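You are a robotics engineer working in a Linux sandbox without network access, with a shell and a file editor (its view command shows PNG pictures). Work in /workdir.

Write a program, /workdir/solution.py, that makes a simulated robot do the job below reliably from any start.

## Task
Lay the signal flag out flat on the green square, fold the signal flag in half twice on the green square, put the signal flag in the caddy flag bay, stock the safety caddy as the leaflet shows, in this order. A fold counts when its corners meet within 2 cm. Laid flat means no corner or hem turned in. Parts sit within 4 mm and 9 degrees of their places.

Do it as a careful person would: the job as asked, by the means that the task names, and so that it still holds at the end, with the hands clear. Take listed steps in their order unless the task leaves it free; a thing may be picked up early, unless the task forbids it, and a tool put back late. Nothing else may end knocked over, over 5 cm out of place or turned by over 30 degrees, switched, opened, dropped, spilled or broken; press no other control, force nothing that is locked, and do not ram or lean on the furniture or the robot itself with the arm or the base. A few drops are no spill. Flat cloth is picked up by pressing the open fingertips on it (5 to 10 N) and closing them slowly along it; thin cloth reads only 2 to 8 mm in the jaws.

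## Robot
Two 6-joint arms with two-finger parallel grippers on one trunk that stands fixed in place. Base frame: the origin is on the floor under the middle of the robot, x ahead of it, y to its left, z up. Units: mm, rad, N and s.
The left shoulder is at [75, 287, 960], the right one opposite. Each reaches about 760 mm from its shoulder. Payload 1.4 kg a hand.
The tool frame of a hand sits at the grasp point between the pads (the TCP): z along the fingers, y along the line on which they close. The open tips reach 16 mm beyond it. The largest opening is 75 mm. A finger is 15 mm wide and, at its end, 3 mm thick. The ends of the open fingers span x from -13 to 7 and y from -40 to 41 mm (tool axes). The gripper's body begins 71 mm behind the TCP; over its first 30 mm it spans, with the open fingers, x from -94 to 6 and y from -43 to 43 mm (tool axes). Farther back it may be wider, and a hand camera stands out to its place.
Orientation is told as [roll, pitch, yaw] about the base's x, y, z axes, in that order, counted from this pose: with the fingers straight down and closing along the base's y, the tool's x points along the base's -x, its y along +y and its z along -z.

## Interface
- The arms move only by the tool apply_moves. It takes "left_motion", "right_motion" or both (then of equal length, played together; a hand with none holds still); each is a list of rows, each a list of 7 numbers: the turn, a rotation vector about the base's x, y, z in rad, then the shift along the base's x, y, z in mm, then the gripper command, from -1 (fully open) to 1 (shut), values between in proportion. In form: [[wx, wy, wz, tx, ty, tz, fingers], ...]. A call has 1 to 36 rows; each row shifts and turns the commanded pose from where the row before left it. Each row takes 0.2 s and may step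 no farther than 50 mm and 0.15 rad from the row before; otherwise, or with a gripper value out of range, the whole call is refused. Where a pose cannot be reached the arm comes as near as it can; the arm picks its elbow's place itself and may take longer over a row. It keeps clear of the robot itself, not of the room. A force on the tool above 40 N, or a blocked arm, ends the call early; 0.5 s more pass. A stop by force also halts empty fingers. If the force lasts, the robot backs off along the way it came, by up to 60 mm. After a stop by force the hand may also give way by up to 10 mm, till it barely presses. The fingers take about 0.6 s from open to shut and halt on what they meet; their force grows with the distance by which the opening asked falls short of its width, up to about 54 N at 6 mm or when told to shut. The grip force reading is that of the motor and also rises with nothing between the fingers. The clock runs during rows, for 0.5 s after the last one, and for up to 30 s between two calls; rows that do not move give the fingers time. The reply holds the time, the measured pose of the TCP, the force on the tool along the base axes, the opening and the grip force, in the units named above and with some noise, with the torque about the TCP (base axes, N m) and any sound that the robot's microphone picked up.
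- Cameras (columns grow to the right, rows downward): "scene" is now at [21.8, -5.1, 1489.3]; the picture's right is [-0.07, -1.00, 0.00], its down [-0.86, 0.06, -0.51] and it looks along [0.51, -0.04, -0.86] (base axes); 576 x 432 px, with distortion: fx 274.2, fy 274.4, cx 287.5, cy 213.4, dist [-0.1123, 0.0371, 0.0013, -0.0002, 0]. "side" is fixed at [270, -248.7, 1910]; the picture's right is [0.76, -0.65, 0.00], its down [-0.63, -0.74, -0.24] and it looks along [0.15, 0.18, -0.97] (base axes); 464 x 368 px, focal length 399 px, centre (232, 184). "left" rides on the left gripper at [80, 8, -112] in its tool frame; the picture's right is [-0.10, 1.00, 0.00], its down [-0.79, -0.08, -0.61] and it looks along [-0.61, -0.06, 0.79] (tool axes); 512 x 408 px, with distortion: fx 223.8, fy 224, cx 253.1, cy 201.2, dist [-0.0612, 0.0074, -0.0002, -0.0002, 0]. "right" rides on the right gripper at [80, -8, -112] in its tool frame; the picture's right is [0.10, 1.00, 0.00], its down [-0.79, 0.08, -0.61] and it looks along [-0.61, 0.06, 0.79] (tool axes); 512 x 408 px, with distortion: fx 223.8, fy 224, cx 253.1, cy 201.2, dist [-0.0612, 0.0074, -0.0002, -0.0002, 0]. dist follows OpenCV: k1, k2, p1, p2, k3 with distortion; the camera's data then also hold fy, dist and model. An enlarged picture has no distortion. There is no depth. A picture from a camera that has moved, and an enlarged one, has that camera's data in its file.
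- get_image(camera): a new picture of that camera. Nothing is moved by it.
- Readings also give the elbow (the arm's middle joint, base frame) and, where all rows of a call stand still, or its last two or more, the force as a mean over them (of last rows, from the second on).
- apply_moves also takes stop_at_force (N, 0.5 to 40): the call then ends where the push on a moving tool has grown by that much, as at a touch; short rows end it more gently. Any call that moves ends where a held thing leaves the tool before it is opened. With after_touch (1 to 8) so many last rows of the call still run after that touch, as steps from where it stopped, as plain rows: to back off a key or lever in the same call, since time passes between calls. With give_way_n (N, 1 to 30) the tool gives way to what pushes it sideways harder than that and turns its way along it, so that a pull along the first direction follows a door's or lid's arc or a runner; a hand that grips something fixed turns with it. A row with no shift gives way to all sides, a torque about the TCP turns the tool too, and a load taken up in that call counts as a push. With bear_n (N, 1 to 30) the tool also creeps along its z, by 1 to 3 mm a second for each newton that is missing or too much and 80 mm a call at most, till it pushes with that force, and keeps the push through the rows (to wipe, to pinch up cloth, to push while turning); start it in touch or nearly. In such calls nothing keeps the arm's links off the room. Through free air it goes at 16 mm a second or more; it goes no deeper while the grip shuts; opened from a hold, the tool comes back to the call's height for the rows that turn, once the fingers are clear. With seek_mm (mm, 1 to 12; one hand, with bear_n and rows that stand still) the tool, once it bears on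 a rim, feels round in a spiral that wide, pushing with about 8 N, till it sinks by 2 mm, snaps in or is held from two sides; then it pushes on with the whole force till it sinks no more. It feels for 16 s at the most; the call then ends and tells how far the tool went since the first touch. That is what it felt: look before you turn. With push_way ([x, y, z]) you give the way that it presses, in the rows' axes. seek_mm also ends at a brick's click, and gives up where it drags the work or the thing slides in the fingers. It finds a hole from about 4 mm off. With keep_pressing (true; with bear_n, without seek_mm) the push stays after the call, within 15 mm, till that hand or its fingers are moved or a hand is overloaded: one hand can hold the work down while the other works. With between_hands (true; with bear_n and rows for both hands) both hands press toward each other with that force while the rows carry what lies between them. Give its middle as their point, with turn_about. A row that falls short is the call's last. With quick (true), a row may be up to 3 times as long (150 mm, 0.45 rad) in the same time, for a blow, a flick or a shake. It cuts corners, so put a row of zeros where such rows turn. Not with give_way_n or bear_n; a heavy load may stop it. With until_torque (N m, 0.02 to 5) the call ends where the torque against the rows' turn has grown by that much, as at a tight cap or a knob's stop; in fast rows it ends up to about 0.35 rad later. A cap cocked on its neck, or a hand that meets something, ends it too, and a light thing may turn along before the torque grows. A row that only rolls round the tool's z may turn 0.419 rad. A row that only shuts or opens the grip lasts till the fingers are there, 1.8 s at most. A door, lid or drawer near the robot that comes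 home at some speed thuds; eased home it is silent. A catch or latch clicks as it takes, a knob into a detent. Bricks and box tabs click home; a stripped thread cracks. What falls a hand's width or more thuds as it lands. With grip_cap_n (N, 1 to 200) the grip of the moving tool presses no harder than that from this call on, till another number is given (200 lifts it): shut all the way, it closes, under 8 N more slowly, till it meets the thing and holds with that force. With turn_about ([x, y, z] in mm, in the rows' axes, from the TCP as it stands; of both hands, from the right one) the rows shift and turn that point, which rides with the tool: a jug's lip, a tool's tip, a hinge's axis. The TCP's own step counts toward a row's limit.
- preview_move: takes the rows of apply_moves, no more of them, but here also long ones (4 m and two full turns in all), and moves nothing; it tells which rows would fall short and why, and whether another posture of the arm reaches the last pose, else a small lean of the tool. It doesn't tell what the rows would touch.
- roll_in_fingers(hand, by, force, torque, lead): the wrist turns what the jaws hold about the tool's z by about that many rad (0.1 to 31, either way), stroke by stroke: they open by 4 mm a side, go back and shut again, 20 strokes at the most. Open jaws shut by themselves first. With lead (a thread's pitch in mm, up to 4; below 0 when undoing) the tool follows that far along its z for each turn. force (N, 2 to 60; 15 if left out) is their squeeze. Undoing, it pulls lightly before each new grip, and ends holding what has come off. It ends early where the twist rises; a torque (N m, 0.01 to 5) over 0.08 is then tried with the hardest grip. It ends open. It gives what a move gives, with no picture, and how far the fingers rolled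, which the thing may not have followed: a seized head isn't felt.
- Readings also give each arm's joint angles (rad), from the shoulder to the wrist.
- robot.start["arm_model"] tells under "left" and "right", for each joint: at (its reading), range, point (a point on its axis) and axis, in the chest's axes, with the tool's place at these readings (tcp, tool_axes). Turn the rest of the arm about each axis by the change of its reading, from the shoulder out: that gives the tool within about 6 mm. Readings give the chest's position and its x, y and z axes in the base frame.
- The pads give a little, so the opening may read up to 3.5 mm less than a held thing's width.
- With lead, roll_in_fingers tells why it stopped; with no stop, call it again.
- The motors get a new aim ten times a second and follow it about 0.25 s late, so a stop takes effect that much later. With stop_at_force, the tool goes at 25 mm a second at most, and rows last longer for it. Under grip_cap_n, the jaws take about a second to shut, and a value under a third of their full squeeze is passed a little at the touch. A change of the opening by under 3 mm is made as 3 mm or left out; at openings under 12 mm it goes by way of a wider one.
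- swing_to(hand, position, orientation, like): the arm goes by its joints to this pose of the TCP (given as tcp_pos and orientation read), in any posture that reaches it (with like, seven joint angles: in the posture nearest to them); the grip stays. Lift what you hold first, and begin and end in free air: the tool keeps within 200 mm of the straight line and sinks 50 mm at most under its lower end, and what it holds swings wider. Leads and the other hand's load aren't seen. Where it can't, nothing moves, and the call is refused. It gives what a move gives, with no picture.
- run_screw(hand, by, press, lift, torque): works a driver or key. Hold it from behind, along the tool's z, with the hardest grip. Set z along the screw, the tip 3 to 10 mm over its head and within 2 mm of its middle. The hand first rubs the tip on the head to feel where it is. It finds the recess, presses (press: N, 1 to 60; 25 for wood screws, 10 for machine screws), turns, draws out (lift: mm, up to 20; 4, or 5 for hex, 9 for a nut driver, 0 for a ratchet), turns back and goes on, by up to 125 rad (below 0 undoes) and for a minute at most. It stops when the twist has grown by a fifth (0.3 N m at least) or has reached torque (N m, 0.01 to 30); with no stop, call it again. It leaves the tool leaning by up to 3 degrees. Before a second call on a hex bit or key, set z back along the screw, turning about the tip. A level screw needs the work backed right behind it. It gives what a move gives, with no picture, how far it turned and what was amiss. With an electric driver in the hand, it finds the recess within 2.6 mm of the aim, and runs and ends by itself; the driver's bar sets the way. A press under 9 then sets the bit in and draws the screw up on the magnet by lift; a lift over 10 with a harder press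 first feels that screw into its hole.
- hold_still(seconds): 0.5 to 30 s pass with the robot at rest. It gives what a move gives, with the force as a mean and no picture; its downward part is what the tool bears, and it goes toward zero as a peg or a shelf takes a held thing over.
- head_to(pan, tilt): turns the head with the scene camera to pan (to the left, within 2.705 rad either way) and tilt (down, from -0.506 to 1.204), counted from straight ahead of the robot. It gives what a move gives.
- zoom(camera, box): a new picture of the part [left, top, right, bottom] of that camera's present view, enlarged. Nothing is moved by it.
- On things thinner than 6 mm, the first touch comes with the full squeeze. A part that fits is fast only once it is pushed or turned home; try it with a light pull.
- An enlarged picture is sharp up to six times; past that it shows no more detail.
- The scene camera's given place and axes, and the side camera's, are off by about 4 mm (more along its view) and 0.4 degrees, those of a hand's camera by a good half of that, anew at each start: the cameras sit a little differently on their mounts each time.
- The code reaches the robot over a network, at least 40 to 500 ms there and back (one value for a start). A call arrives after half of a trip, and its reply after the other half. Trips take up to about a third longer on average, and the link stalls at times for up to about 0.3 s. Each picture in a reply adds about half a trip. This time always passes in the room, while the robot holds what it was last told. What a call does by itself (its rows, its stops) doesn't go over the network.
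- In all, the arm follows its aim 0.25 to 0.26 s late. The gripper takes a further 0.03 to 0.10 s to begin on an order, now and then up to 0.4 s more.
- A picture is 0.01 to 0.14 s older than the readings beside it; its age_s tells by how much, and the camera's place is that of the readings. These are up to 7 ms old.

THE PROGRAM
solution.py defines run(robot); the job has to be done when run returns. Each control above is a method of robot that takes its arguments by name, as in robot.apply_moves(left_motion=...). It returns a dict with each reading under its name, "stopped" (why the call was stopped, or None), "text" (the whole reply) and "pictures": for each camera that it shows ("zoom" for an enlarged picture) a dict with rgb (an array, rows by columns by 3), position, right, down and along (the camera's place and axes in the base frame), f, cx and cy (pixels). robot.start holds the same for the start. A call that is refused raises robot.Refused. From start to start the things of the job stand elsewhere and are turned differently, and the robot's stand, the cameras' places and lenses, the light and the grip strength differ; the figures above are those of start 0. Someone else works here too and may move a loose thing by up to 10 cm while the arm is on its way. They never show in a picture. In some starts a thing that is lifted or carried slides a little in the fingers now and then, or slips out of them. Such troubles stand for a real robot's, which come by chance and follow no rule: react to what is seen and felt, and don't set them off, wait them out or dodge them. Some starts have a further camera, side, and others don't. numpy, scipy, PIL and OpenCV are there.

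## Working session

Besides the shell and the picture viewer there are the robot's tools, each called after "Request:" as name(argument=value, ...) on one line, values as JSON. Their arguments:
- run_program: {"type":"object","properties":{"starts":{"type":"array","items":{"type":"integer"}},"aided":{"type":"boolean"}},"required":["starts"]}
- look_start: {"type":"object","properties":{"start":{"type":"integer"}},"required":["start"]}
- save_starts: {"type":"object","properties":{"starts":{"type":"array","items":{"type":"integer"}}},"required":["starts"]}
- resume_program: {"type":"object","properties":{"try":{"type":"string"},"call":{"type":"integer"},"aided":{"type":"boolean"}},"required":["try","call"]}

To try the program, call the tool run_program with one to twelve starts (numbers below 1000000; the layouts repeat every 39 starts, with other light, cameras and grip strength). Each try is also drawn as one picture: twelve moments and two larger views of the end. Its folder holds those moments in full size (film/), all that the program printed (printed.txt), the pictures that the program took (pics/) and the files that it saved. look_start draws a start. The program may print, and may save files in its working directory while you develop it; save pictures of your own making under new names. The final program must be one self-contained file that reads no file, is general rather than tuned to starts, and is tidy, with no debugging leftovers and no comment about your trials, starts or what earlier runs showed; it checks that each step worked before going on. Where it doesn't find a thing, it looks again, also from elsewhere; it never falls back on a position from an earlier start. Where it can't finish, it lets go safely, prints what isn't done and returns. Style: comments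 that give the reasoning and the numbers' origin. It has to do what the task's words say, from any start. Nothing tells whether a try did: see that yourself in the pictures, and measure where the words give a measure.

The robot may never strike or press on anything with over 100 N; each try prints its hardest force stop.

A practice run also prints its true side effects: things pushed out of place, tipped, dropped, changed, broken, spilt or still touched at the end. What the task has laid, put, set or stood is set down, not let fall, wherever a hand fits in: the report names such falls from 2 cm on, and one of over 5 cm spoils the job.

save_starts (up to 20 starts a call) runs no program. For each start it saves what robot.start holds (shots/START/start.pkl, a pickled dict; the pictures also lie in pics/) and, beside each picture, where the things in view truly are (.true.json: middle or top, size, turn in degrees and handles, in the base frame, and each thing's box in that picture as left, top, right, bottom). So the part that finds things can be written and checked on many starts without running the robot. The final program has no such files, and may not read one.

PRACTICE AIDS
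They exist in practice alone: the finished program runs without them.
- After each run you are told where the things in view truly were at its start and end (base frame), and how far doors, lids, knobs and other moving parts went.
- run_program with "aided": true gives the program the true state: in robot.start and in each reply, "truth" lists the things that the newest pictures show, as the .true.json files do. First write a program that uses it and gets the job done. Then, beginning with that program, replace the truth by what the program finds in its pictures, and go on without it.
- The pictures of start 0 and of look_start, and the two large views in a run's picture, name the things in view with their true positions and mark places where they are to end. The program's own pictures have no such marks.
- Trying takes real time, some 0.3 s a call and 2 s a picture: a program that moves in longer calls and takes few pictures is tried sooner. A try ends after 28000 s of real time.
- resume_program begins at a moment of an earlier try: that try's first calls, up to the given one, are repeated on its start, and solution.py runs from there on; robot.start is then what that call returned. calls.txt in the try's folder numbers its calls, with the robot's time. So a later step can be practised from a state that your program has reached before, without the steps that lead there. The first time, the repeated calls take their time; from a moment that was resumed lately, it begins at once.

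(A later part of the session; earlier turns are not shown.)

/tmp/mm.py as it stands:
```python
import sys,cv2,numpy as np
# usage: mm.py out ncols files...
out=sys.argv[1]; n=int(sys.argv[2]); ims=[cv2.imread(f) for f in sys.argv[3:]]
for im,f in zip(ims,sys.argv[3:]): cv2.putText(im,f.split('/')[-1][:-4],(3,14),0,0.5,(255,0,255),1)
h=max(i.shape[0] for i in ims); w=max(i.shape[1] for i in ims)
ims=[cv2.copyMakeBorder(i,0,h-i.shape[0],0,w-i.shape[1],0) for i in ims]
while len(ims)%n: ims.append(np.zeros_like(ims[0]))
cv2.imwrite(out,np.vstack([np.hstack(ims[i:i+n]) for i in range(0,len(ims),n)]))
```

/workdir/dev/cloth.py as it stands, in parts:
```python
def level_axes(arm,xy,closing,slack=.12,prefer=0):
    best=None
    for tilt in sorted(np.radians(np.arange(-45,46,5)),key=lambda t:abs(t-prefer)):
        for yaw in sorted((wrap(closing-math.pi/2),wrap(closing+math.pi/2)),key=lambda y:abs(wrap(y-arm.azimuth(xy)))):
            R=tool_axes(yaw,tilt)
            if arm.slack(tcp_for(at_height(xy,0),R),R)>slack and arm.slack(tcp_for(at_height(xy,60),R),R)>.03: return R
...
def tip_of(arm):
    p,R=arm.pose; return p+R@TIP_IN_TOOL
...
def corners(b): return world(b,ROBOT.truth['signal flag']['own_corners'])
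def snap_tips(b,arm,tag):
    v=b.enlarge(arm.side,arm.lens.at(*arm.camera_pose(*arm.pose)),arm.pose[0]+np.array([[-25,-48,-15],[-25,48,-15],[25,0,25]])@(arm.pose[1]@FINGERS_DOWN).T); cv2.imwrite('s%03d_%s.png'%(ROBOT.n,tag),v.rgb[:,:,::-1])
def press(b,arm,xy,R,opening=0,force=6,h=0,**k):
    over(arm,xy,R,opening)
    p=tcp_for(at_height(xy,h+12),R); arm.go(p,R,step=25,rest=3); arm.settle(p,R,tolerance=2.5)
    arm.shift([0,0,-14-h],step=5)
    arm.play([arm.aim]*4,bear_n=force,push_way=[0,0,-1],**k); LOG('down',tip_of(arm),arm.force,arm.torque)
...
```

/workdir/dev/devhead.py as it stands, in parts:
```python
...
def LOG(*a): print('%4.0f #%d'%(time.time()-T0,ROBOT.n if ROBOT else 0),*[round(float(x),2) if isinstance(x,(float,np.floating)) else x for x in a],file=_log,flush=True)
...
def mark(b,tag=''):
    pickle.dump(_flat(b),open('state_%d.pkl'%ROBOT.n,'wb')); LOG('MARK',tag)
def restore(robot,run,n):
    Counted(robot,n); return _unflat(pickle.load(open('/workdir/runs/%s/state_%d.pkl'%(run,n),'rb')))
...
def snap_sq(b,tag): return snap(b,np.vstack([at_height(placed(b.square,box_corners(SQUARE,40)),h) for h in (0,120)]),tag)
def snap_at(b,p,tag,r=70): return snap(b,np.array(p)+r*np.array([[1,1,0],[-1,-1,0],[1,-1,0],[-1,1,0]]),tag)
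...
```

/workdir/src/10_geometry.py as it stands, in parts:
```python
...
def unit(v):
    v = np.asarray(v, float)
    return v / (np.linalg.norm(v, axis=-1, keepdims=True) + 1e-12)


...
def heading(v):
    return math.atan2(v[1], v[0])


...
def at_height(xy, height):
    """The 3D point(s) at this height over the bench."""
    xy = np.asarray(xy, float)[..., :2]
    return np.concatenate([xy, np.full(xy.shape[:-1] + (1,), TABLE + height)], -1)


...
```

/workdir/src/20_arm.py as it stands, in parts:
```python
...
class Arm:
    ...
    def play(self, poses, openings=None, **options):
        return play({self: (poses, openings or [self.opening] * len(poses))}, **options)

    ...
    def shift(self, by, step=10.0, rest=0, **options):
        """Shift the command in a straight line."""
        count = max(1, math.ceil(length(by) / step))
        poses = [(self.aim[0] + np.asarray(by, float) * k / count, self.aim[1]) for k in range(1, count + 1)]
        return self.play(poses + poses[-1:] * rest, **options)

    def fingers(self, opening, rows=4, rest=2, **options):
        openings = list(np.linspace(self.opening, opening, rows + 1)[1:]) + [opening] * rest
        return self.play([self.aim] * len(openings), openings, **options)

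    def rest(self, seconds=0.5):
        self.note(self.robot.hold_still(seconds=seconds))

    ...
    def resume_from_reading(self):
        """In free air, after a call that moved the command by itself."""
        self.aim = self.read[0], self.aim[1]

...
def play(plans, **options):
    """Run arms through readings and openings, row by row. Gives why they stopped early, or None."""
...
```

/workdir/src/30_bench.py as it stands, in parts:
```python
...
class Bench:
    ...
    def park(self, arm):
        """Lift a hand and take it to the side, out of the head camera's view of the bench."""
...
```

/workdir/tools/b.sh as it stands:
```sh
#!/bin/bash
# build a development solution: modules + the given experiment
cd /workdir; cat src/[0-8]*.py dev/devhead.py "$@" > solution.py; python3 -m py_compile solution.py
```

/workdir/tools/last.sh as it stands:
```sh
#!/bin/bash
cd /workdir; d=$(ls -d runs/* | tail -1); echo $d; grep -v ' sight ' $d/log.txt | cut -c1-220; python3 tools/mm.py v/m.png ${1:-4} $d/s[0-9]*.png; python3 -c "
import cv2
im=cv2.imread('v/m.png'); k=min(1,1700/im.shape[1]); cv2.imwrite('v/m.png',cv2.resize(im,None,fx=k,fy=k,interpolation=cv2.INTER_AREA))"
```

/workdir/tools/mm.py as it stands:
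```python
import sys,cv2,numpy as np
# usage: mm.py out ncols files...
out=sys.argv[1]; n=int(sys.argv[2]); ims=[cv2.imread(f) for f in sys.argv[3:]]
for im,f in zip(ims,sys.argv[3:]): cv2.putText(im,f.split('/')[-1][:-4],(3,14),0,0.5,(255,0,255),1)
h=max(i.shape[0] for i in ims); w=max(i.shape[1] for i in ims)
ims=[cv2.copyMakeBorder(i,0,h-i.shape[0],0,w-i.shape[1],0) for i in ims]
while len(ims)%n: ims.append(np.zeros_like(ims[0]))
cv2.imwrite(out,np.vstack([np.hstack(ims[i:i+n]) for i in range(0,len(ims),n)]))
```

View /workdir/v/m.png

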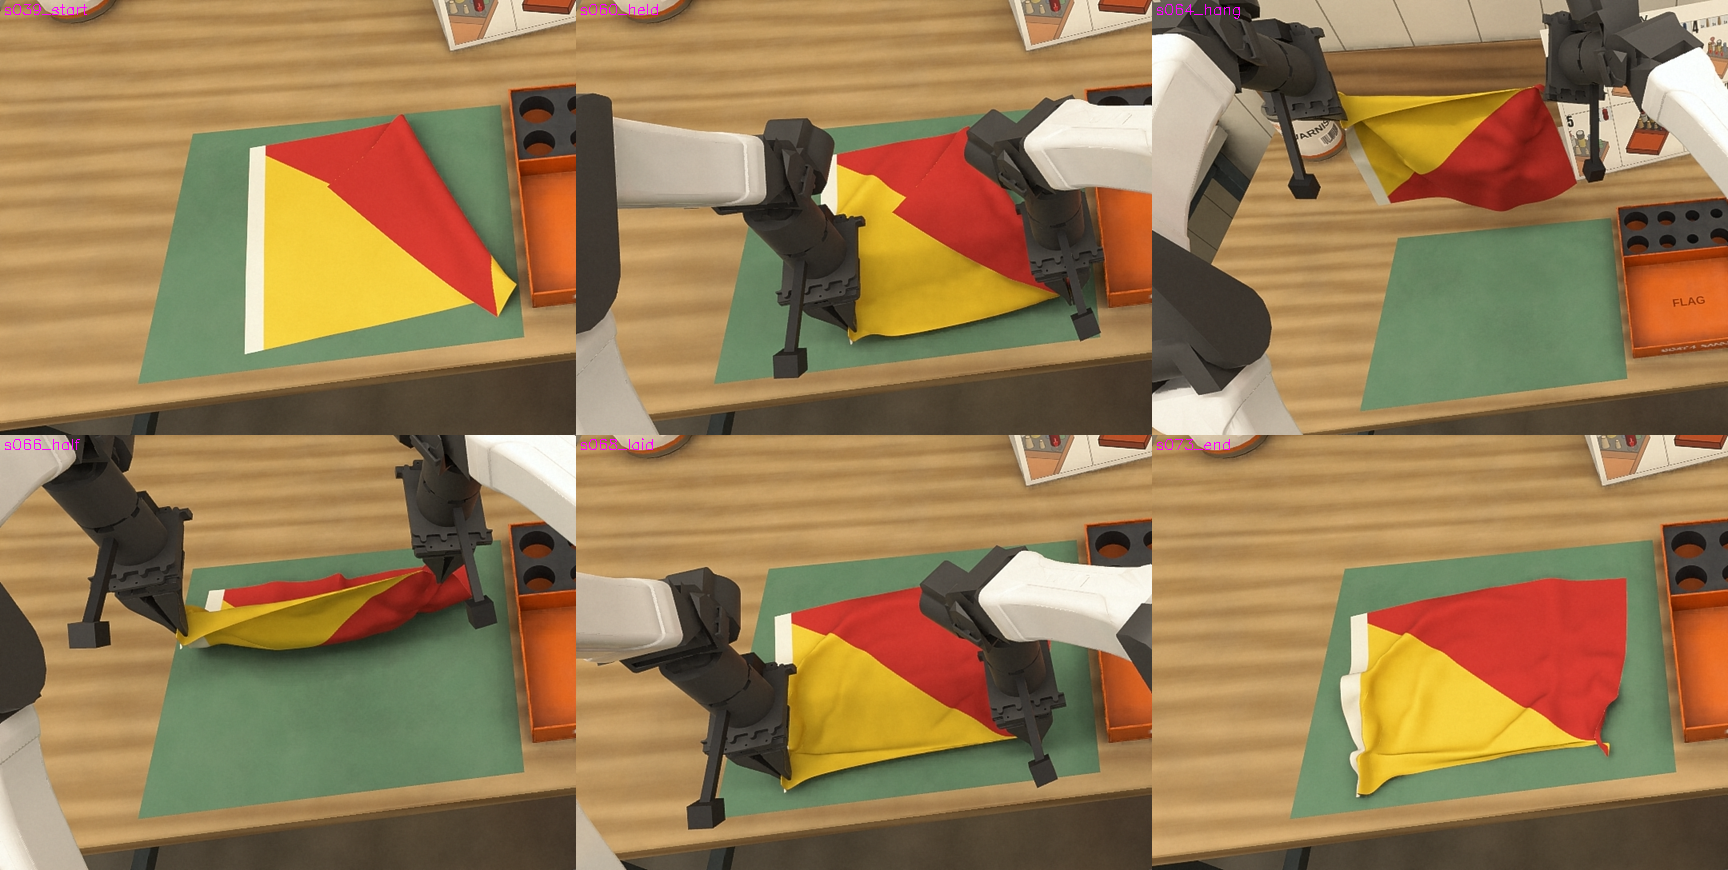

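```bash
cd /workdir; for f in e3 e4 e5 e7 e8 e9 e10 e11 e12 e13 e14 e15 e16; do echo "== $f"; cat dev/$f.py; done; for r in 010 011 013 014 015 016 017 018; do echo "== $r"; cut -c1-170 runs/${r}_start0/log.txt; done
```

```text
== e3
def run(robot):
    b=Bench(robot); L,R=b.left,b.right
    b.park(L); b.park(R); b.survey()
    LOG(b.head_error[3:],np.degrees(b.head_error[:3]),b.square,b.caddy)
    G=lambda x,y:placed(b.square,(x,y)); C=lambda x,y:placed(b.caddy,(x,y))
    b.calibrate(L,[(G(-60,-100),230,0),(G(30,-220),200,0),(G(-150,-200),150,.6),(G(-150,130),160,-.7),(G(90,140),160,0),(G(60,-150),130,-.3),(G(-40,-330),150,0),(G(-100,0),220,0)])
    LOG(L.calibration.x/L.calibration.SPREAD)
    b.park(L)
    b.calibrate(R,[(C(-60,-60),260,0),(C(40,-100),220,.6),(C(-100,0),160,-.6),(C(60,30),170,0),(C(-60,200),170,0),(C(-140,120),150,.5),(C(-120,-170),230,.9),(C(20,0),130,0)])
    LOG(R.calibration.x/R.calibration.SPREAD)
    b.park(R)
    save_state(b)
== e4
def run(robot):
    b=start_up(robot); L=b.left; snap_sq(b,'start'); mark(b)
    A,B,C,D=world(b,ROBOT.truth['signal flag']['own_corners'])
    e=unit(B-C); n=np.array([e[1],-e[0]]); n*=np.sign(n@(C-A)); n*=-1 if n[1]>0 else 1
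    LOG(e,n)
    xy=C+e*110+n*20
    R=level_axes(L,xy,heading(e)); pinch(b,L,xy,R)
    u=unit(D-A); v=np.array([u[1],-u[0]])
    end=D+v*360-u*110
    for k in (.25,.5,.75,1):
        q=xy+(end-xy)*k; z=20+90*math.sin(math.pi*k)+(30 if k==1 else 0)
        s=L.go(tcp_for(at_height(q,z),R),R,step=15); LOG(tip_of(L),L.gap,s); snap_sq(b,'k%g'%k)
    L.fingers(50); snap_sq(b,'open'); b.park(L); snap_sq(b,'end'); mark(b)
== e5
def run(robot):
    b=start_up(robot); L=b.left; v=snap_sq(b,'start'); mark(b)
    A,B,C,D=world(b,ROBOT.truth['signal flag']['own_corners']); LOG(A,B,C,D)
    v=snap_at(b,at_height(B,0),'B',70); snap_side(b,at_height(B,0),'Bs',70)
    p=Plan(v,B-70,B+70,0,.3); cv2.imwrite('s099_plan.png',p.rgb[::-1,::-1,::-1])
== e7
def run(robot):
    b=restore(robot,'009_start0',38); L,R=b.left,b.right; snap_sq(b,'start')
    A,B,C,D=corners(b); u=unit(D-A); v=np.array([u[1],-u[0]])
    xy=A+16*u+45*v; RL=level_axes(L,xy,heading(v)); arm=L
    over(arm,xy,RL,62)
    p=tcp_for(at_height(xy,14),RL); arm.go(p,RL,step=25,rest=3); arm.settle(p,RL,tolerance=2.5)
    arm.shift([0,0,-15],step=5); snap_tips(b,arm,'near')
    arm.play([arm.aim]*6,bear_n=6,push_way=[0,0,-1]); LOG('down',tip_of(arm),arm.force,arm.torque); snap_tips(b,arm,'down')
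    for o in (45,28,14,6,0):
        arm.fingers(o,rows=3,rest=0,bear_n=6,push_way=[0,0,-1]); LOG('shut',o,tip_of(arm),arm.force,arm.gap); snap_tips(b,arm,'o%d'%o)
    s=arm.shift([0,0,35],step=6,rest=2); arm.resume_from_reading(); LOG('up',tip_of(arm),arm.force,arm.gap,s); snap_tips(b,arm,'up')
    s=arm.shift([0,0,60],step=15,rest=2); LOG('up',tip_of(arm),arm.force,arm.gap,s); snap_tips(b,arm,'up'); snap_at(b,tip_of(arm),'up',110)
== e8
def run(robot):
    b=restore(robot,'012_start0',64); L,R=b.left,b.right
    G=lambda x,y,h:at_height(placed(b.square,(x,y)),h)
    box=[G(50,230,0),G(200,-230,380),G(200,230,380),G(50,-230,0)]
    for k in range(2):
        L.rest(1.5); snap(b,box,'t%d'%k)
    for dz in (40,):
        play({a:([(a.aim[0]+[0,0,z],a.aim[1]) for z in (-dz,0,-dz,0,0,0,0)],[0]*7) for a in (L,R)}); snap(b,box,'z%d'%dz)
    for dx in (45,):
        play({a:([(a.aim[0]+[x,0,0],a.aim[1]) for x in (-dx,-2*dx,-3*dx,-4*dx,-4*dx,-4*dx,-4*dx,-4*dx)],[0]*8) for a in (L,R)}); snap(b,np.array(box)-[150,0,0],'x%d'%dx)
    L.rest(1.5); snap(b,np.array(box)-[150,0,0],'r'); LOG(L.tip,R.tip,L.gap,R.gap)
    for k in range(2):
        play({a:([(a.aim[0]+[0,-s*10,0],a.aim[1])]*6,[0]*6) for a,s in ((L,1),(R,-1))}); snap(b,np.array(box)-[150,0,0],'in'); LOG(L.tip,R.tip,L.gap,R.gap)
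== e9
def run(robot):
    b=restore(robot,'012_start0',73); L,R=b.left,b.right; snap_sq(b,'start')
    A,B,C,D=corners(b); e=unit(B-D)
    p=D+45*e; press(b,L,p,level_axes(L,p,L.azimuth(p)+math.pi/2),30,7,keep_pressing=True)
    p=B-70*e; press(b,R,p,level_axes(R,p,heading(e)+math.pi/2),30,3); snap_tips(b,R,'b0')
    for k in range(3): wipe(b,R,e*45); snap_tips(b,R,'b')
    up(R); up(L); b.park(R); b.park(L); snap_sq(b,'one'); mark(b)
    A,B,C,D=corners(b); e=unit(A-C)
    p=C+55*e; press(b,R,p,level_axes(R,p,R.azimuth(p)+math.pi/2),30,7,keep_pressing=True)
    p=A-120*e; press(b,L,p,level_axes(L,p,heading(e)+math.pi/2),30,3); snap_tips(b,L,'a0')
    for k in range(3): wipe(b,L,e*60); snap_tips(b,L,'a')
    up(L); up(R); b.park(R); b.park(L); snap_sq(b,'two'); mark(b)
== e10
def run(robot):
    b=restore(robot,'009_start0',38); L,R=b.left,b.right; snap_sq(b,'start')
    A,B,C,D=corners(b); u=unit(D-A); v=np.array([u[1],-u[0]])
    f=unit(B-C); g=np.array([-f[1],f[0]]); d=unit(f+g); LOG(d)
    xy=C+d*34; RL=level_axes(L,xy,heading(d)+math.pi/2); arm=L; LOG(RL)
    over(arm,xy,RL,48)
    p=tcp_for(at_height(xy,12),RL); arm.go(p,RL,step=25,rest=3); arm.settle(p,RL,tolerance=2)
    for k in range(12):
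        arm.shift([0,0,-5 if k<2 else -1.5],rest=2); LOG('z',arm.aim[0][2],arm.read[0][2],tip_of(arm),arm.force,arm.torque)
        if k>=2: mark(b)
    snap_tips(b,arm,'down')
== e11
def run(robot):
    b=restore(robot,'015_start0',N); L,R=b.left,b.right; arm=L
    snap_tips(b,arm,'down')
    for o in (32,16,0):
        arm.fingers(o,rows=3,rest=0 if o else 2); LOG('shut',o,tip_of(arm),arm.force,arm.gap); snap_tips(b,arm,'o%d'%o)
    s=arm.shift([0,0,35],step=6,rest=2); LOG('up',tip_of(arm),arm.force,arm.gap,s); snap_tips(b,arm,'up'); snap_sq(b,'up'); mark(b)
== e12
def run(robot):
    b=restore(robot,'009_start0',38); L,R=b.left,b.right; snap_sq(b,'start')
    A,B,C,D=corners(b); u=unit(D-A); v=np.array([u[1],-u[0]])
    pa=(A+D)/2+40*v-10*u
    RL=level_axes(L,pa,heading(v))
    if not pinch(b,L,pa,RL,opening=60,pics=False): return
    for s,h in ((20,80),(70,160),(120,220),(170,270),(220,310)):
        L.go(tcp_for(at_height(pa+s*v,h),RL),RL,step=25,rest=1); snap_big(b,'h%d'%h); mark(b)
    for s,h in ((130,240),(30,130),(-40,50),(-70,6)):
        L.go(tcp_for(at_height(pa+s*v,h),RL),RL,step=25,rest=1); snap_big(b,'h%d'%h)
    unpinch(b,L); b.park(L); snap_sq(b,'end'); mark(b)
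== e13
def run(robot):
    b=restore(robot,'009_start0',38); L,R=b.left,b.right; snap_sq(b,'start'); arm=L
    A,B,C,D=corners(b); u=unit(D-A); v=np.array([u[1],-u[0]])
    xy=A+16*u+19*v; RL=level_axes(L,xy,heading(v))
    press(b,L,xy,RL,50,6); snap_tips(b,arm,'down')
    for o in (38,26,14,6,0):
        arm.fingers(o,rows=2,rest=0 if o else 2,bear_n=6,push_way=[0,0,-1]); LOG('shut',o,tip_of(arm),arm.force,arm.gap); snap_tips(b,arm,'o%d'%o)
    s=arm.shift([0,0,35],step=6,rest=2); arm.resume_from_reading(); LOG('up',tip_of(arm),arm.force,arm.gap,s); snap_tips(b,arm,'up'); mark(b)
    if arm.gap>.3:
        L.go(tcp_for(at_height(xy,3),RL),RL,step=10,rest=1); unpinch(b,L,50)
    b.park(L); snap_sq(b,'end')
== e14
def run(robot):
    b=restore(robot,'009_start0',38); L,R=b.left,b.right; snap_sq(b,'start'); arm=L
    A,B,C,D=corners(b); u=unit(D-A); v=np.array([u[1],-u[0]])
    f=unit(B-C); g=np.array([-f[1],f[0]]); d=unit(f+g)
    xy=C+d*6; RL=level_axes(L,xy,heading(d))
    press(b,L,xy,RL,56,5); snap_tips(b,arm,'down')
    for o in (38,22,10):
        arm.fingers(o,rows=2,rest=0,bear_n=5,push_way=[0,0,-1]); LOG('shut',o,tip_of(arm),arm.force,arm.gap); snap_tips(b,arm,'o%d'%o); mark(b)
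    for o in (30,45,58):
        arm.fingers(o,rows=2,rest=0,bear_n=5,push_way=[0,0,-1]); LOG('open',o,tip_of(arm),arm.force,arm.gap); snap_tips(b,arm,'o%d'%o); mark(b)
    s=arm.shift([0,0,12],step=6,rest=2); arm.resume_from_reading(); LOG('up',tip_of(arm),arm.force,arm.gap,s); snap_tips(b,arm,'up'); mark(b)
    b.park(L); snap_sq(b,'end'); snap_at(b,at_height(C,0),'C',80)
== e15
def run(robot):
    b=restore(robot,'009_start0',38); L,R=b.left,b.right; snap_sq(b,'start'); arm=L
    A,B,C,D=corners(b); u=unit(D-A); v=np.array([u[1],-u[0]])
    c=(A+D)/2+v*140; G=lambda x,y:placed(b.square,(x,y))
    y0=math.pi/2; turnby=-math.pi-heading(u)
    press(b,L,c,tool_axes(y0),75,3)
    glide(b,L,[(G(0,25),tool_axes(y0))]); snap_sq(b,'moved')
    for k in (1/3,2/3,1):
        glide(b,L,[(G(0,25),tool_axes(y0+k*turnby))]); snap_sq(b,'turned')
    glide(b,L,[(G(0,-50),tool_axes(y0+turnby))])
    up(L); b.park(L); snap_sq(b,'end'); mark(b)
== e16
def stroke(b,holder,at,wiper,a,e,opening=40,force=2,tag='',hold_open=40):
    d=unit(e-a); cl=heading(d)+math.pi/2
    press(b,holder,at,level_axes(holder,at,cl,prefer=.35),hold_open,9,keep_pressing=True)
    far=max((a,e),key=lambda p:length(p-ARM_BASE[wiper.side][:2]))
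    Rw=level_axes(wiper,far,cl); press(b,wiper,a,Rw,opening,force)
    snap_hand(b,wiper,tag+'0')
    glide(b,wiper,[((a+e)/2,Rw)],force,step=12); snap_hand(b,wiper,tag+'1')
    glide(b,wiper,[(e,Rw)],force,step=12); snap_hand(b,wiper,tag+'2')
    up(wiper); up(holder); b.park(b.right); b.park(b.left); snap_sq(b,tag); mark(b)
def run(robot):
    b=restore(robot,'012_start0',73); L,R=b.left,b.right; snap_sq(b,'start')
    A,B,C,D=corners(b); P=lambda x,y:np.array([x,y],float); LOG(A,B,C,D)
    stroke(b,L,P(375,335),R,P(375,150),P(375,0+10),tag='y')
    stroke(b,R,P(375,90),L,P(375,320),P(375,450),tag='yy')
    stroke(b,L,P(540,130),R,P(385,130),P(270,130),tag='x')
== 010
  37 #39 snap start [[326.0, 320.0, 740.0], [334.0, 25.0, 740.0], [550.0, 239.0, 741.0], [629.0, 351.0, 740.0]] 769.0 0.74
  46 #43 down [333.17 300.87 736.59] [-0.31  0.65  8.6 ] [-0.15 -0.14 -0.01]
  61 #45 shut [333.07 300.21 736.29] [0.2  0.07 8.37] 0.0
  67 #47 up [333.82 299.06 757.6 ] [ 0.24  0.27 -1.01] 0.0 None
  83 #53 down [337.67  26.65 737.83] [-0.13 -1.54  7.81] [ 0.1  -0.04  0.03]
  95 #55 shut [337.06  30.96 737.57] [-0.34 -0.34  8.11] 1.4
 104 #57 up [336.62  27.78 753.49] [ 0.05  0.49 -1.33] 1.4 None
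 108 #59 snap held [[320.0, 295.0, 740.0], [324.0, 34.0, 742.0], [539.0, 243.0, 743.0], [615.0, 354.0, 740.0]] 771.0 0.7
 108 #59 MARK 
 118 #60 both [383.16 366.29 859.76] [384.76  66.69 862.29] 0.0 1.4 [-2.  -1.6 -0.1] [-2.2 -1.8 -0.7] None
 120 #61 snap a [[320.0, 294.0, 740.0], [366.0, 65.0, 852.0], [538.0, 244.0, 742.0], [615.0, 354.0, 740.0]] 866.0 0.64
 137 #62 STOPPED stopped in row 12 (right hand): the held thing left the tool; the commanded pose is now the measured one
 137 #62 both [ 565.43  384.36 1043.17] [ 573.26   52.73 1049.28] 0.0 0.0 [2.8 1.6 0.9] [-3.2 -2.7 -1.4] stopped in row 12 (right hand): the held thing left the tool; the
 138 #63 snap hang [[357.0, 92.0, 774.0], [461.0, -24.0, 785.0], [559.0, 174.0, 743.0], [562.0, 303.0, 740.0]] 800.0 0.58
 138 #63 MARK 
 141 #64 both [482.4  383.   895.49] [480.41  53.12 887.82] 0.0 0.0 [-1.5 -0.8 -0.2] [-2.  -2.6 -0.8] None
 142 #65 snap half [[357.0, 92.0, 774.0], [461.0, -24.0, 785.0], [559.0, 174.0, 743.0], [562.0, 303.0, 740.0]] 800.0 0.58
 145 #66 both [335.73 380.02 749.65] [334.87  47.58 741.35] 0.0 0.0 [ 2.    0.12 -0.96] [ 2.54  2.23 -1.21] None
 146 #67 snap laid [[357.0, 92.0, 774.0], [461.0, -24.0, 785.0], [559.0, 174.0, 743.0], [562.0, 303.0, 740.0]] 800.0 0.58
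 146 #67 MARK 
 150 #69 snap open [[356.0, 96.0, 772.0], [461.0, -23.0, 785.0], [559.0, 174.0, 743.0], [563.0, 303.0, 740.0]] 800.0 0.58
 163 #72 snap end [[351.0, 92.0, 759.0], [461.0, -23.0, 785.0], [559.0, 174.0, 743.0], [563.0, 303.0, 740.0]] 800.0 0.59
 163 #72 MARK 
== 011
   1 #39 snap start [[326.0, 320.0, 740.0], [334.0, 25.0, 740.0], [550.0, 239.0, 741.0], [629.0, 351.0, 740.0]] 769.0 0.74
   9 #44 down [338.07 278.3  736.36] [0.17 1.25 8.02] [-0.24 -0.17  0.01]
  16 #46 shut 45 [337.38 277.44 736.08] [0.77 0.32 6.83] 45.6
  24 #48 shut 28 [337.26 277.02 736.06] [0.01 0.42 7.67] 27.8
  30 #50 shut 14 [337.37 277.9  736.08] [0.04 0.14 6.93] 12.5
  38 #52 shut 6 [337.16 277.14 736.06] [0.19 0.06 7.39] 5.1
  50 #54 shut 0 [337.17 276.91 736.06] [0.1  0.63 7.27] 1.8
  58 #56 up [338.64 276.97 767.38] [-0.01 -0.02 -1.26] 1.8 None
  67 #58 up [338.86 278.05 827.18] [ 0.3  -0.24 -0.97] 1.8 None
  71 #60 snap up [[329.0, 278.0, 822.0], [288.0, 88.0, 740.0], [535.0, 262.0, 761.0], [585.0, 363.0, 740.0]] 844.0 0.59
== 013
 137 #66 snap t0 [[605.0, 355.0, 1054.0], [612.0, 67.0, 1075.0], [671.0, 52.0, 849.0], [646.0, 411.0, 861.0]] 1098.0 0.14
 143 #68 snap t1 [[605.0, 355.0, 1054.0], [612.0, 67.0, 1075.0], [672.0, 52.0, 849.0], [646.0, 411.0, 861.0]] 1098.0 0.14
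 151 #70 snap z40 [[611.0, 355.0, 1056.0], [616.0, 67.0, 1078.0], [678.0, 51.0, 852.0], [650.0, 409.0, 862.0]] 1100.0 0.14
 161 #72 snap x45 [[421.0, 349.0, 1023.0], [438.0, 62.0, 1070.0], [512.0, 41.0, 840.0], [462.0, 393.0, 824.0]] 1081.0 0.14
 171 #74 snap r [[438.0, 352.0, 1065.0], [438.0, 62.0, 1070.0], [491.0, 66.0, 837.0], [483.0, 422.0, 877.0]] 1110.0 0.14
 171 #74 [ 440.81  355.24 1080.32] [ 439.85   68.25 1072.65] 1.8 1.3
 179 #76 snap in [[438.0, 346.0, 1065.0], [440.0, 68.0, 1076.0], [479.0, 61.0, 829.0], [482.0, 419.0, 878.0]] 1110.0 0.14
 179 #76 [ 441.36  347.45 1080.32] [ 440.24   76.32 1077.98] 1.8 1.3
 187 #78 snap in [[439.0, 337.0, 1065.0], [441.0, 78.0, 1077.0], [477.0, 59.0, 826.0], [480.0, 413.0, 880.0]] 1110.0 0.16
 187 #78 [ 441.28  337.57 1080.66] [ 441.46   86.56 1078.3 ] 1.8 1.3
== 014
  58 #74 snap start [[322.0, 364.0, 740.0], [332.0, 74.0, 746.0], [599.0, 37.0, 740.0], [580.0, 413.0, 740.0]] 774.0 0.78
  70 #79 down [545.27 379.24 736.37] [-1.97 -0.23  6.12] [-0.12 -0.05  0.02]
 112 #86 down [368.43 133.44 740.35] [-0.15 -0.38  3.97] [0.02 0.15 0.  ]
 123 #88 wiped [347.95 105.82 741.18] [2.4 3.4 4.9] None
 131 #90 wiped [326.96  75.01 740.88] [2.9 3.7 2.9] None
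 139 #92 wiped [304.24  41.67 740.77] [2.7 4.7 5.1] None
 163 #98 snap one [[344.0, 311.0, 740.0], [326.0, 46.0, 760.0], [546.0, 59.0, 740.0], [583.0, 396.0, 752.0]] 767.0 0.56
 163 #98 MARK 
 178 #103 down [510.2  109.2  742.22] [-0.88 -0.72  6.94] [-0.11  0.04 -0.01]
 190 #105 STOPPED out of reach
 192 #106 STOPPED out of reach
 194 #107 STOPPED out of reach
 196 #108 STOPPED out of reach
 198 #109 STOPPED out of reach
 201 #110 STOPPED out of reach
 201 #110 down [409.62 221.05 800.2 ] [-0.1  0.   0.5] [-0.03  0.03  0.02]
 208 #112 wiped [370.79 266.58 786.99] [ 2.  -0.7 -0.7] None
 214 #114 wiped [332.92 313.67 777.11] [ 1.9 -0.5 -1.4] None
 220 #116 wiped [296.02 362.12 767.65] [1.8 0.3 0.1] None
 235 #122 snap two [[344.0, 311.0, 740.0], [331.0, 42.0, 759.0], [550.0, 64.0, 746.0], [583.0, 396.0, 753.0]] 767.0 0.55
 235 #122 MARK 
== 015
   1 #39 snap start [[326.0, 320.0, 740.0], [334.0, 25.0, 740.0], [550.0, 239.0, 741.0], [629.0, 351.0, 740.0]] 769.0 0.74
   1 #39 [ 0. -1.]
   1 #39 [[ 0. -1.  0.]
 [-1. -0.  0.]
 [ 0.  0. -1.]]
   5 #42 z 763.92 767.5 [543.24 207.19 750.51] [-0.48  0.33  0.5 ] [ 0.01 -0.01  0.  ]
   6 #43 z 758.92 762.6 [543.16 207.39 745.6 ] [-0.48  0.01  0.9 ] [ 0.    0.02 -0.05]
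   7 #44 z 757.42 759.7 [543.02 208.   742.63] [-2.66  0.58  0.52] [-0.02  0.   -0.02]
   7 #44 MARK 
   8 #45 z 755.92 759.2 [543.21 208.11 742.12] [-2.41  0.27  0.92] [ 0.    0.   -0.01]
   8 #45 MARK 
  10 #46 z 754.42 757.2 [542.83 207.68 740.12] [-1.32  0.21  0.71] [ 0.03  0.02 -0.04]
  10 #46 MARK 
  11 #47 z 752.92 756.2 [542.93 208.   739.12] [-2.52  0.26  1.05] [-0.01 -0.05 -0.02]
  11 #47 MARK 
  12 #48 z 751.42 754.5 [543.33 208.32 737.43] [-2.26  0.01  1.1 ] [ 0.02  0.02 -0.03]
  12 #48 MARK 
  14 #49 z 749.92 753.8 [542.91 207.59 736.69] [-2.57  0.15  1.86] [ 0.06  0.07 -0.01]
  14 #49 MARK 
  19 #50 z 748.42 753.5 [542.71 207.79 736.4 ] [-1.68  0.72  4.2 ] [ 0.01  0.13 -0.05]
  19 #50 MARK 
  24 #51 z 746.92 753.2 [542.23 207.03 736.1 ] [-0.67  0.97  6.05] [ 0.06  0.12 -0.04]
  24 #51 MARK 
  28 #52 z 745.42 753.0 [541.94 206.89 735.91] [0.88 0.84 7.55] [ 0.06  0.19 -0.03]
  28 #52 MARK 
  33 #53 z 743.92 752.7 [541.7  206.96 735.58] [1.09 1.21 9.24] [0.09 0.22 0.  ]
  33 #53 MARK 
== 016
  23 #51 shut 32 [542.5  207.09 736.3 ] [1.14 0.53 4.76] 32.2
  33 #53 shut 16 [543.65 206.2  736.29] [-1.81  0.37  2.64] 14.4
  47 #55 shut 0 [544.   206.   736.25] [0.13 0.25 2.63] 1.6
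  60 #57 up [542.25 206.75 765.03] [ 0.72 -0.25 -1.52] 1.6 None
  64 #59 snap up [[349.0, 327.0, 740.0], [341.0, 51.0, 741.0], [552.0, 238.0, 771.0], [644.0, 345.0, 740.0]] 780.0 0.71
  64 #59 MARK 
== 017
   1 #39 snap start [[326.0, 320.0, 740.0], [334.0, 25.0, 740.0], [550.0, 239.0, 741.0], [629.0, 351.0, 740.0]] 769.0 0.74
   8 #44 down [462.74 295.66 735.25] [-1.52  0.92  5.4 ] [-0.15 -0.07  0.01]
  17 #45 shut [462.27 295.09 735.49] [1.03 0.28 7.32] 1.8
  24 #46 up [463.37 296.01 752.66] [ 0.12  0.01 -1.58] 1.8 None
  32 #48 snap h80 [[362.0, 334.0, 792.0], [339.0, 54.0, 740.0], [547.0, 263.0, 791.0], [543.0, 359.0, 749.0]] 839.0 0.55
  32 #48 MARK 
  41 #50 snap h160 [[362.0, 279.0, 874.0], [345.0, 52.0, 756.0], [543.0, 238.0, 860.0], [579.0, 268.0, 812.0]] 919.0 0.34
  41 #50 MARK 
  49 #52 snap h220 [[373.0, 184.0, 892.0], [398.0, 18.0, 751.0], [535.0, 201.0, 913.0], [539.0, 230.0, 860.0]] 983.0 0.26
  49 #52 MARK 
  57 #54 snap h270 [[382.0, 140.0, 928.0], [406.0, 21.0, 741.0], [538.0, 150.0, 963.0], [560.0, 185.0, 917.0]] 1031.0 0.21
  57 #54 MARK 
  65 #56 snap h310 [[396.0, 98.0, 957.0], [441.0, -18.0, 756.0], [544.0, 98.0, 1003.0], [562.0, 141.0, 959.0]] 1070.0 0.2
  65 #56 MARK 
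  75 #58 snap h240 [[374.0, 187.0, 920.0], [449.0, -8.0, 740.0], [532.0, 160.0, 927.0], [538.0, 217.0, 888.0]] 1008.0 0.25
  84 #60 snap h130 [[363.0, 295.0, 826.0], [448.0, 8.0, 776.0], [523.0, 134.0, 780.0], [534.0, 293.0, 764.0]] 894.0 0.4
  93 #62 snap h50 [[359.0, 356.0, 752.0], [426.0, 24.0, 740.0], [514.0, 168.0, 741.0], [535.0, 292.0, 740.0]] 824.0 0.48
== 018
   1 #39 snap start [[326.0, 320.0, 740.0], [334.0, 25.0, 740.0], [550.0, 239.0, 741.0], [629.0, 351.0, 740.0]] 769.0 0.74
   8 #43 down [334.67 303.55 736.09] [0.1  0.9  9.02] [-0.39 -0.22  0.05]
  15 #45 shut 38 [335.3  301.9  736.16] [1.92 0.3  6.71] 37.8
  23 #47 shut 26 [334.95 302.56 735.9 ] [1.18 0.56 8.49] 25.9
  32 #49 shut 14 [334.73 301.69 736.07] [0.23 0.22 7.92] 14.1
  46 #51 shut 6 [334.54 301.45 736.07] [0.43 0.22 7.47] 6.4
  62 #53 shut 0 [334.64 301.46 736.18] [-0.13 -0.13  7.39] 1.8
  69 #55 up [337.32 302.12 767.96] [-0.17  0.04 -1.14] 1.8 None
  71 #56 MARK 
  79 #58 down [335.66 304.01 736.24] [-0.35 -0.3   2.29] [-0.04 -0.06  0.01]
  86 #59 opened [333.78 307.52 736.7 ] [0.29 1.21 6.81] 49.4
  94 #63 snap end [[322.0, 301.0, 742.0], [318.0, 48.0, 740.0], [544.0, 253.0, 742.0], [618.0, 361.0, 740.0]] 767.0 0.7
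```

```bash
cd /workdir; ls runs/016_start0 runs/018_start0 runs/019_start0 runs/013_start0; python3 tools/mm.py v/m.png 4 runs/016_start0/s0*.png runs/018_start0/s0*{down,o26,o0,up,opened,end}.png;  python3 -c "
import cv2
im=cv2.imread('v/m.png'); k=min(1,1900/im.shape[1]); cv2.imwrite('v/m.png',cv2.resize(im,None,fx=k,fy=k,interpolation=cv2.INTER_AREA))"
```

```text
runs/013_start0:
calls.txt
film
film.png
log.txt
pics
printed.txt
s066_t0.png
s068_t1.png
s070_z40.png
s072_x45.png
s074_r.png
s076_in.png
s078_in.png
solution.py
trace.txt

runs/016_start0:
calls.txt
film
film.png
log.txt
pics
printed.txt
s050_down.png
s052_o32.png
s054_o16.png
s056_o0.png
s058_up.png
s059_up.png
solution.py
state_59.pkl
trace.txt

runs/018_start0:
calls.txt
film
film.png
log.txt
pics
printed.txt
s039_start.png
s044_down.png
s046_o38.png
s048_o26.png
s050_o14.png
s052_o6.png
s054_o0.png
s056_up.png
s060_opened.png
s063_end.png
solution.py
state_56.pkl
trace.txt

runs/019_start0:
calls.txt
film
film.png
log.txt
pics
printed.txt
s039_start.png
s044_down.png
s046_o38.png
s048_o22.png
s050_o10.png
s052_o30.png
s054_o45.png
s056_o58.png
s058_up.png
s060_end.png
s061_C.png
solution.py
state_46.pkl
state_48.pkl
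state_50.pkl
state_52.pkl
state_54.pkl
state_56.pkl
state_58.pkl
trace.txt
```

View /workdir/v/m.png

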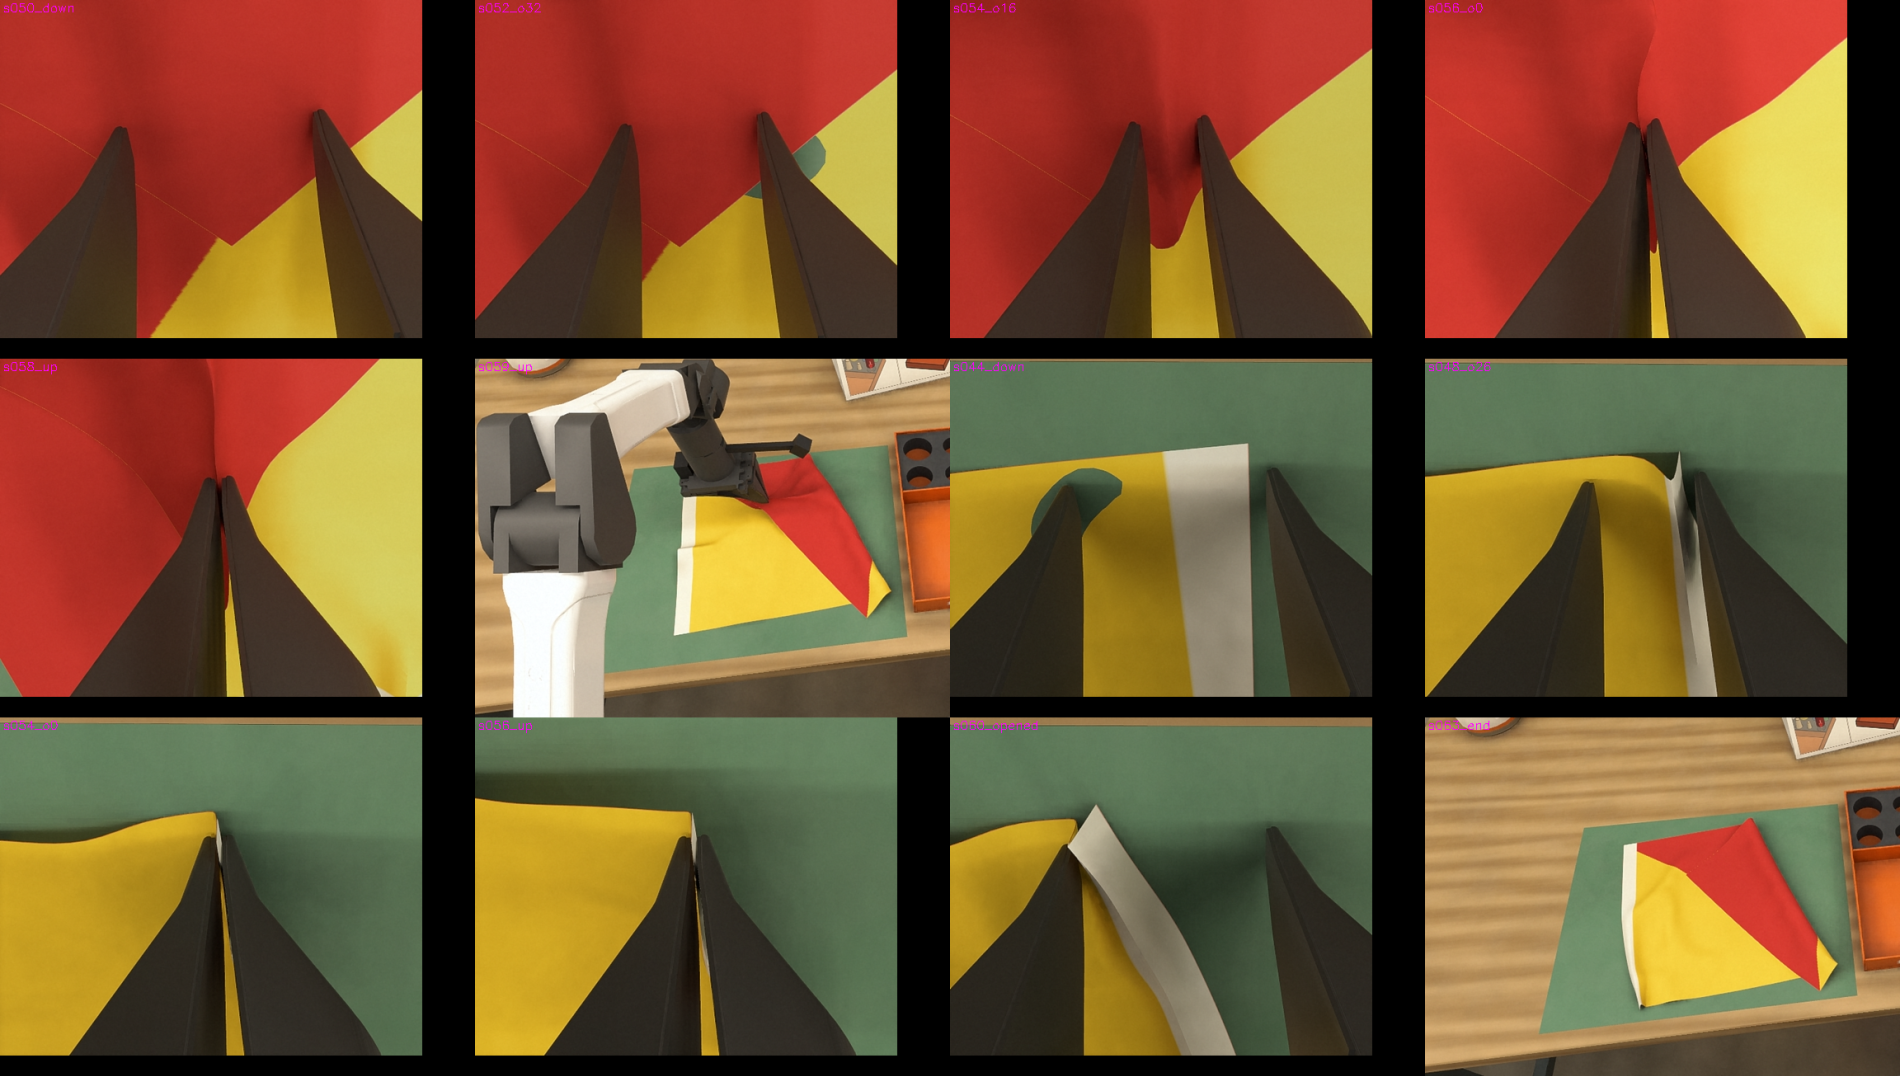

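```bash
cd /workdir; cat > dev/e17.py <<'EOF'
def run(robot):
    b=restore(robot,'009_start0',38); L,R=b.left,b.right; snap_sq(b,'start'); arm=L
    A,B,C,D=corners(b); u=unit(D-A); v=np.array([u[1],-u[0]])
    # one-sided closing at corner A along the diagonal, both tips on cloth; no squeeze
    d=unit(u+v); xy=A+d*42; RL=level_axes(L,xy,heading(d))
    press(b,L,xy,RL,60,6); snap_tips(b,arm,'down')
    p0,R0=arm.aim
    def to(o0,o1,rest=0):
        os_=list(np.linspace(o0,o1,4)[1:])+[o1]*rest; p0,R0=arm.aim
        arm.play([(p0+np.r_[d*(o0-o)/2,0],R0) for o in os_],os_,bear_n=6,push_way=[0,0,-1]); LOG('o',o1,tip_of(arm),arm.force,arm.gap); snap_tips(b,arm,'o%d'%o1); mark(b)
    to(60,42); to(42,24); to(24,9)
    arm.shift([0,0,45],step=8,rest=2); arm.resume_from_reading(); snap_tips(b,arm,'up'); arm.fingers(60); snap_tips(b,arm,'open'); arm.rest(5); snap_tips(b,arm,'later')
    b.park(L); snap_at(b,at_height(A+d*40,0),'A',60); snap_sq(b,'end')
EOF
tools/b.sh dev/cloth.py dev/e17.py
```

```text
(no output)
```

Request:
resume_program(try="009_start0", call=38, aided=true)

```text
start 0: the program ran to its end; ended at 101 s after 21 calls; force stops 0; side effects: none; picture: runs/022_start0/film.png
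truly, at the start (base frame, mm): signal flag middle [485.0, 176.0, 743.0], its own corners [[326.0, 320.0, 740.0], [334.0, 25.0, 740.0], [550.0, 239.0, 741.0], [629.0, 351.0, 740.0]], 74% lying open; green square top [485.0, 215.0, 740.0], turned -90.0 degrees; caddy flag bay top [437.0, -135.0, 744.0], turned -90.0 degrees; signal horn middle [485.0, -342.0, 804.0], turned 43.0 degrees; flashlight middle [572.0, -547.0, 797.0], turned 57.0 degrees; spare plug tube middle [487.0, -420.0, 790.0], turned -137.0 degrees; shear pin tube middle [365.0, -455.0, 775.0], turned -53.0 degrees; large bung middle [425.0, -474.0, 782.0], turned 18.0 degrees; medium bung middle [553.0, -440.0, 776.0], turned -125.0 degrees; small bung middle [420.0, -359.0, 770.0], turned -109.0 degrees; patch tub middle [360.0, -324.0, 778.0], turned -177.0 degrees; safety caddy middle [500.0, -135.0, 760.0], turned -90.0 degrees
truly, at the end (base frame, mm): signal flag middle [479.0, 181.0, 744.0], its own corners [[361.0, 285.0, 744.0], [330.0, 29.0, 740.0], [544.0, 246.0, 741.0], [618.0, 358.0, 740.0]], 69% lying open; green square top [485.0, 215.0, 740.0], turned -90.0 degrees; caddy flag bay top [437.0, -135.0, 744.0], turned -90.0 degrees; signal horn middle [485.0, -342.0, 804.0], turned 43.0 degrees; flashlight middle [572.0, -547.0, 797.0], turned 57.0 degrees; spare plug tube middle [487.0, -420.0, 790.0], turned -137.0 degrees; shear pin tube middle [365.0, -455.0, 775.0], turned -53.0 degrees; large bung middle [425.0, -474.0, 782.0], turned 18.0 degrees; medium bung middle [553.0, -440.0, 776.0], turned -125.0 degrees; small bung middle [420.0, -359.0, 770.0], turned -109.0 degrees; patch tub middle [360.0, -324.0, 778.0], turned -177.0 degrees
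```

```bash
cd /workdir; tools/last.sh 5
```

```text
runs/022_start0
   1 #39 snap start [[326.0, 320.0, 740.0], [334.0, 25.0, 740.0], [550.0, 239.0, 741.0], [629.0, 351.0, 740.0]] 769.0 0.74
  11 #43 down [349.52 294.7  736.09] [-0.2   0.55  8.39] [ 0.12  0.05 -0.07]
  20 #45 o 42 [354.64 289.69 736.26] [-2.5  1.5  3.8] 42.1
  22 #46 MARK 
  29 #47 o 24 [360.44 282.77 736.02] [-1.9  2.4  7.7] 24.2
  30 #48 MARK 
  36 #49 o 9 [364.91 278.12 735.87] [-3.7  2.   8.7] 7.4
  37 #50 MARK 
  57 #58 snap A [[361.0, 285.0, 744.0], [330.0, 29.0, 740.0], [544.0, 246.0, 741.0], [618.0, 358.0, 740.0]] 768.0 0.69
  57 #59 snap end [[361.0, 285.0, 744.0], [330.0, 29.0, 740.0], [544.0, 246.0, 741.0], [618.0, 358.0, 740.0]] 768.0 0.69
```

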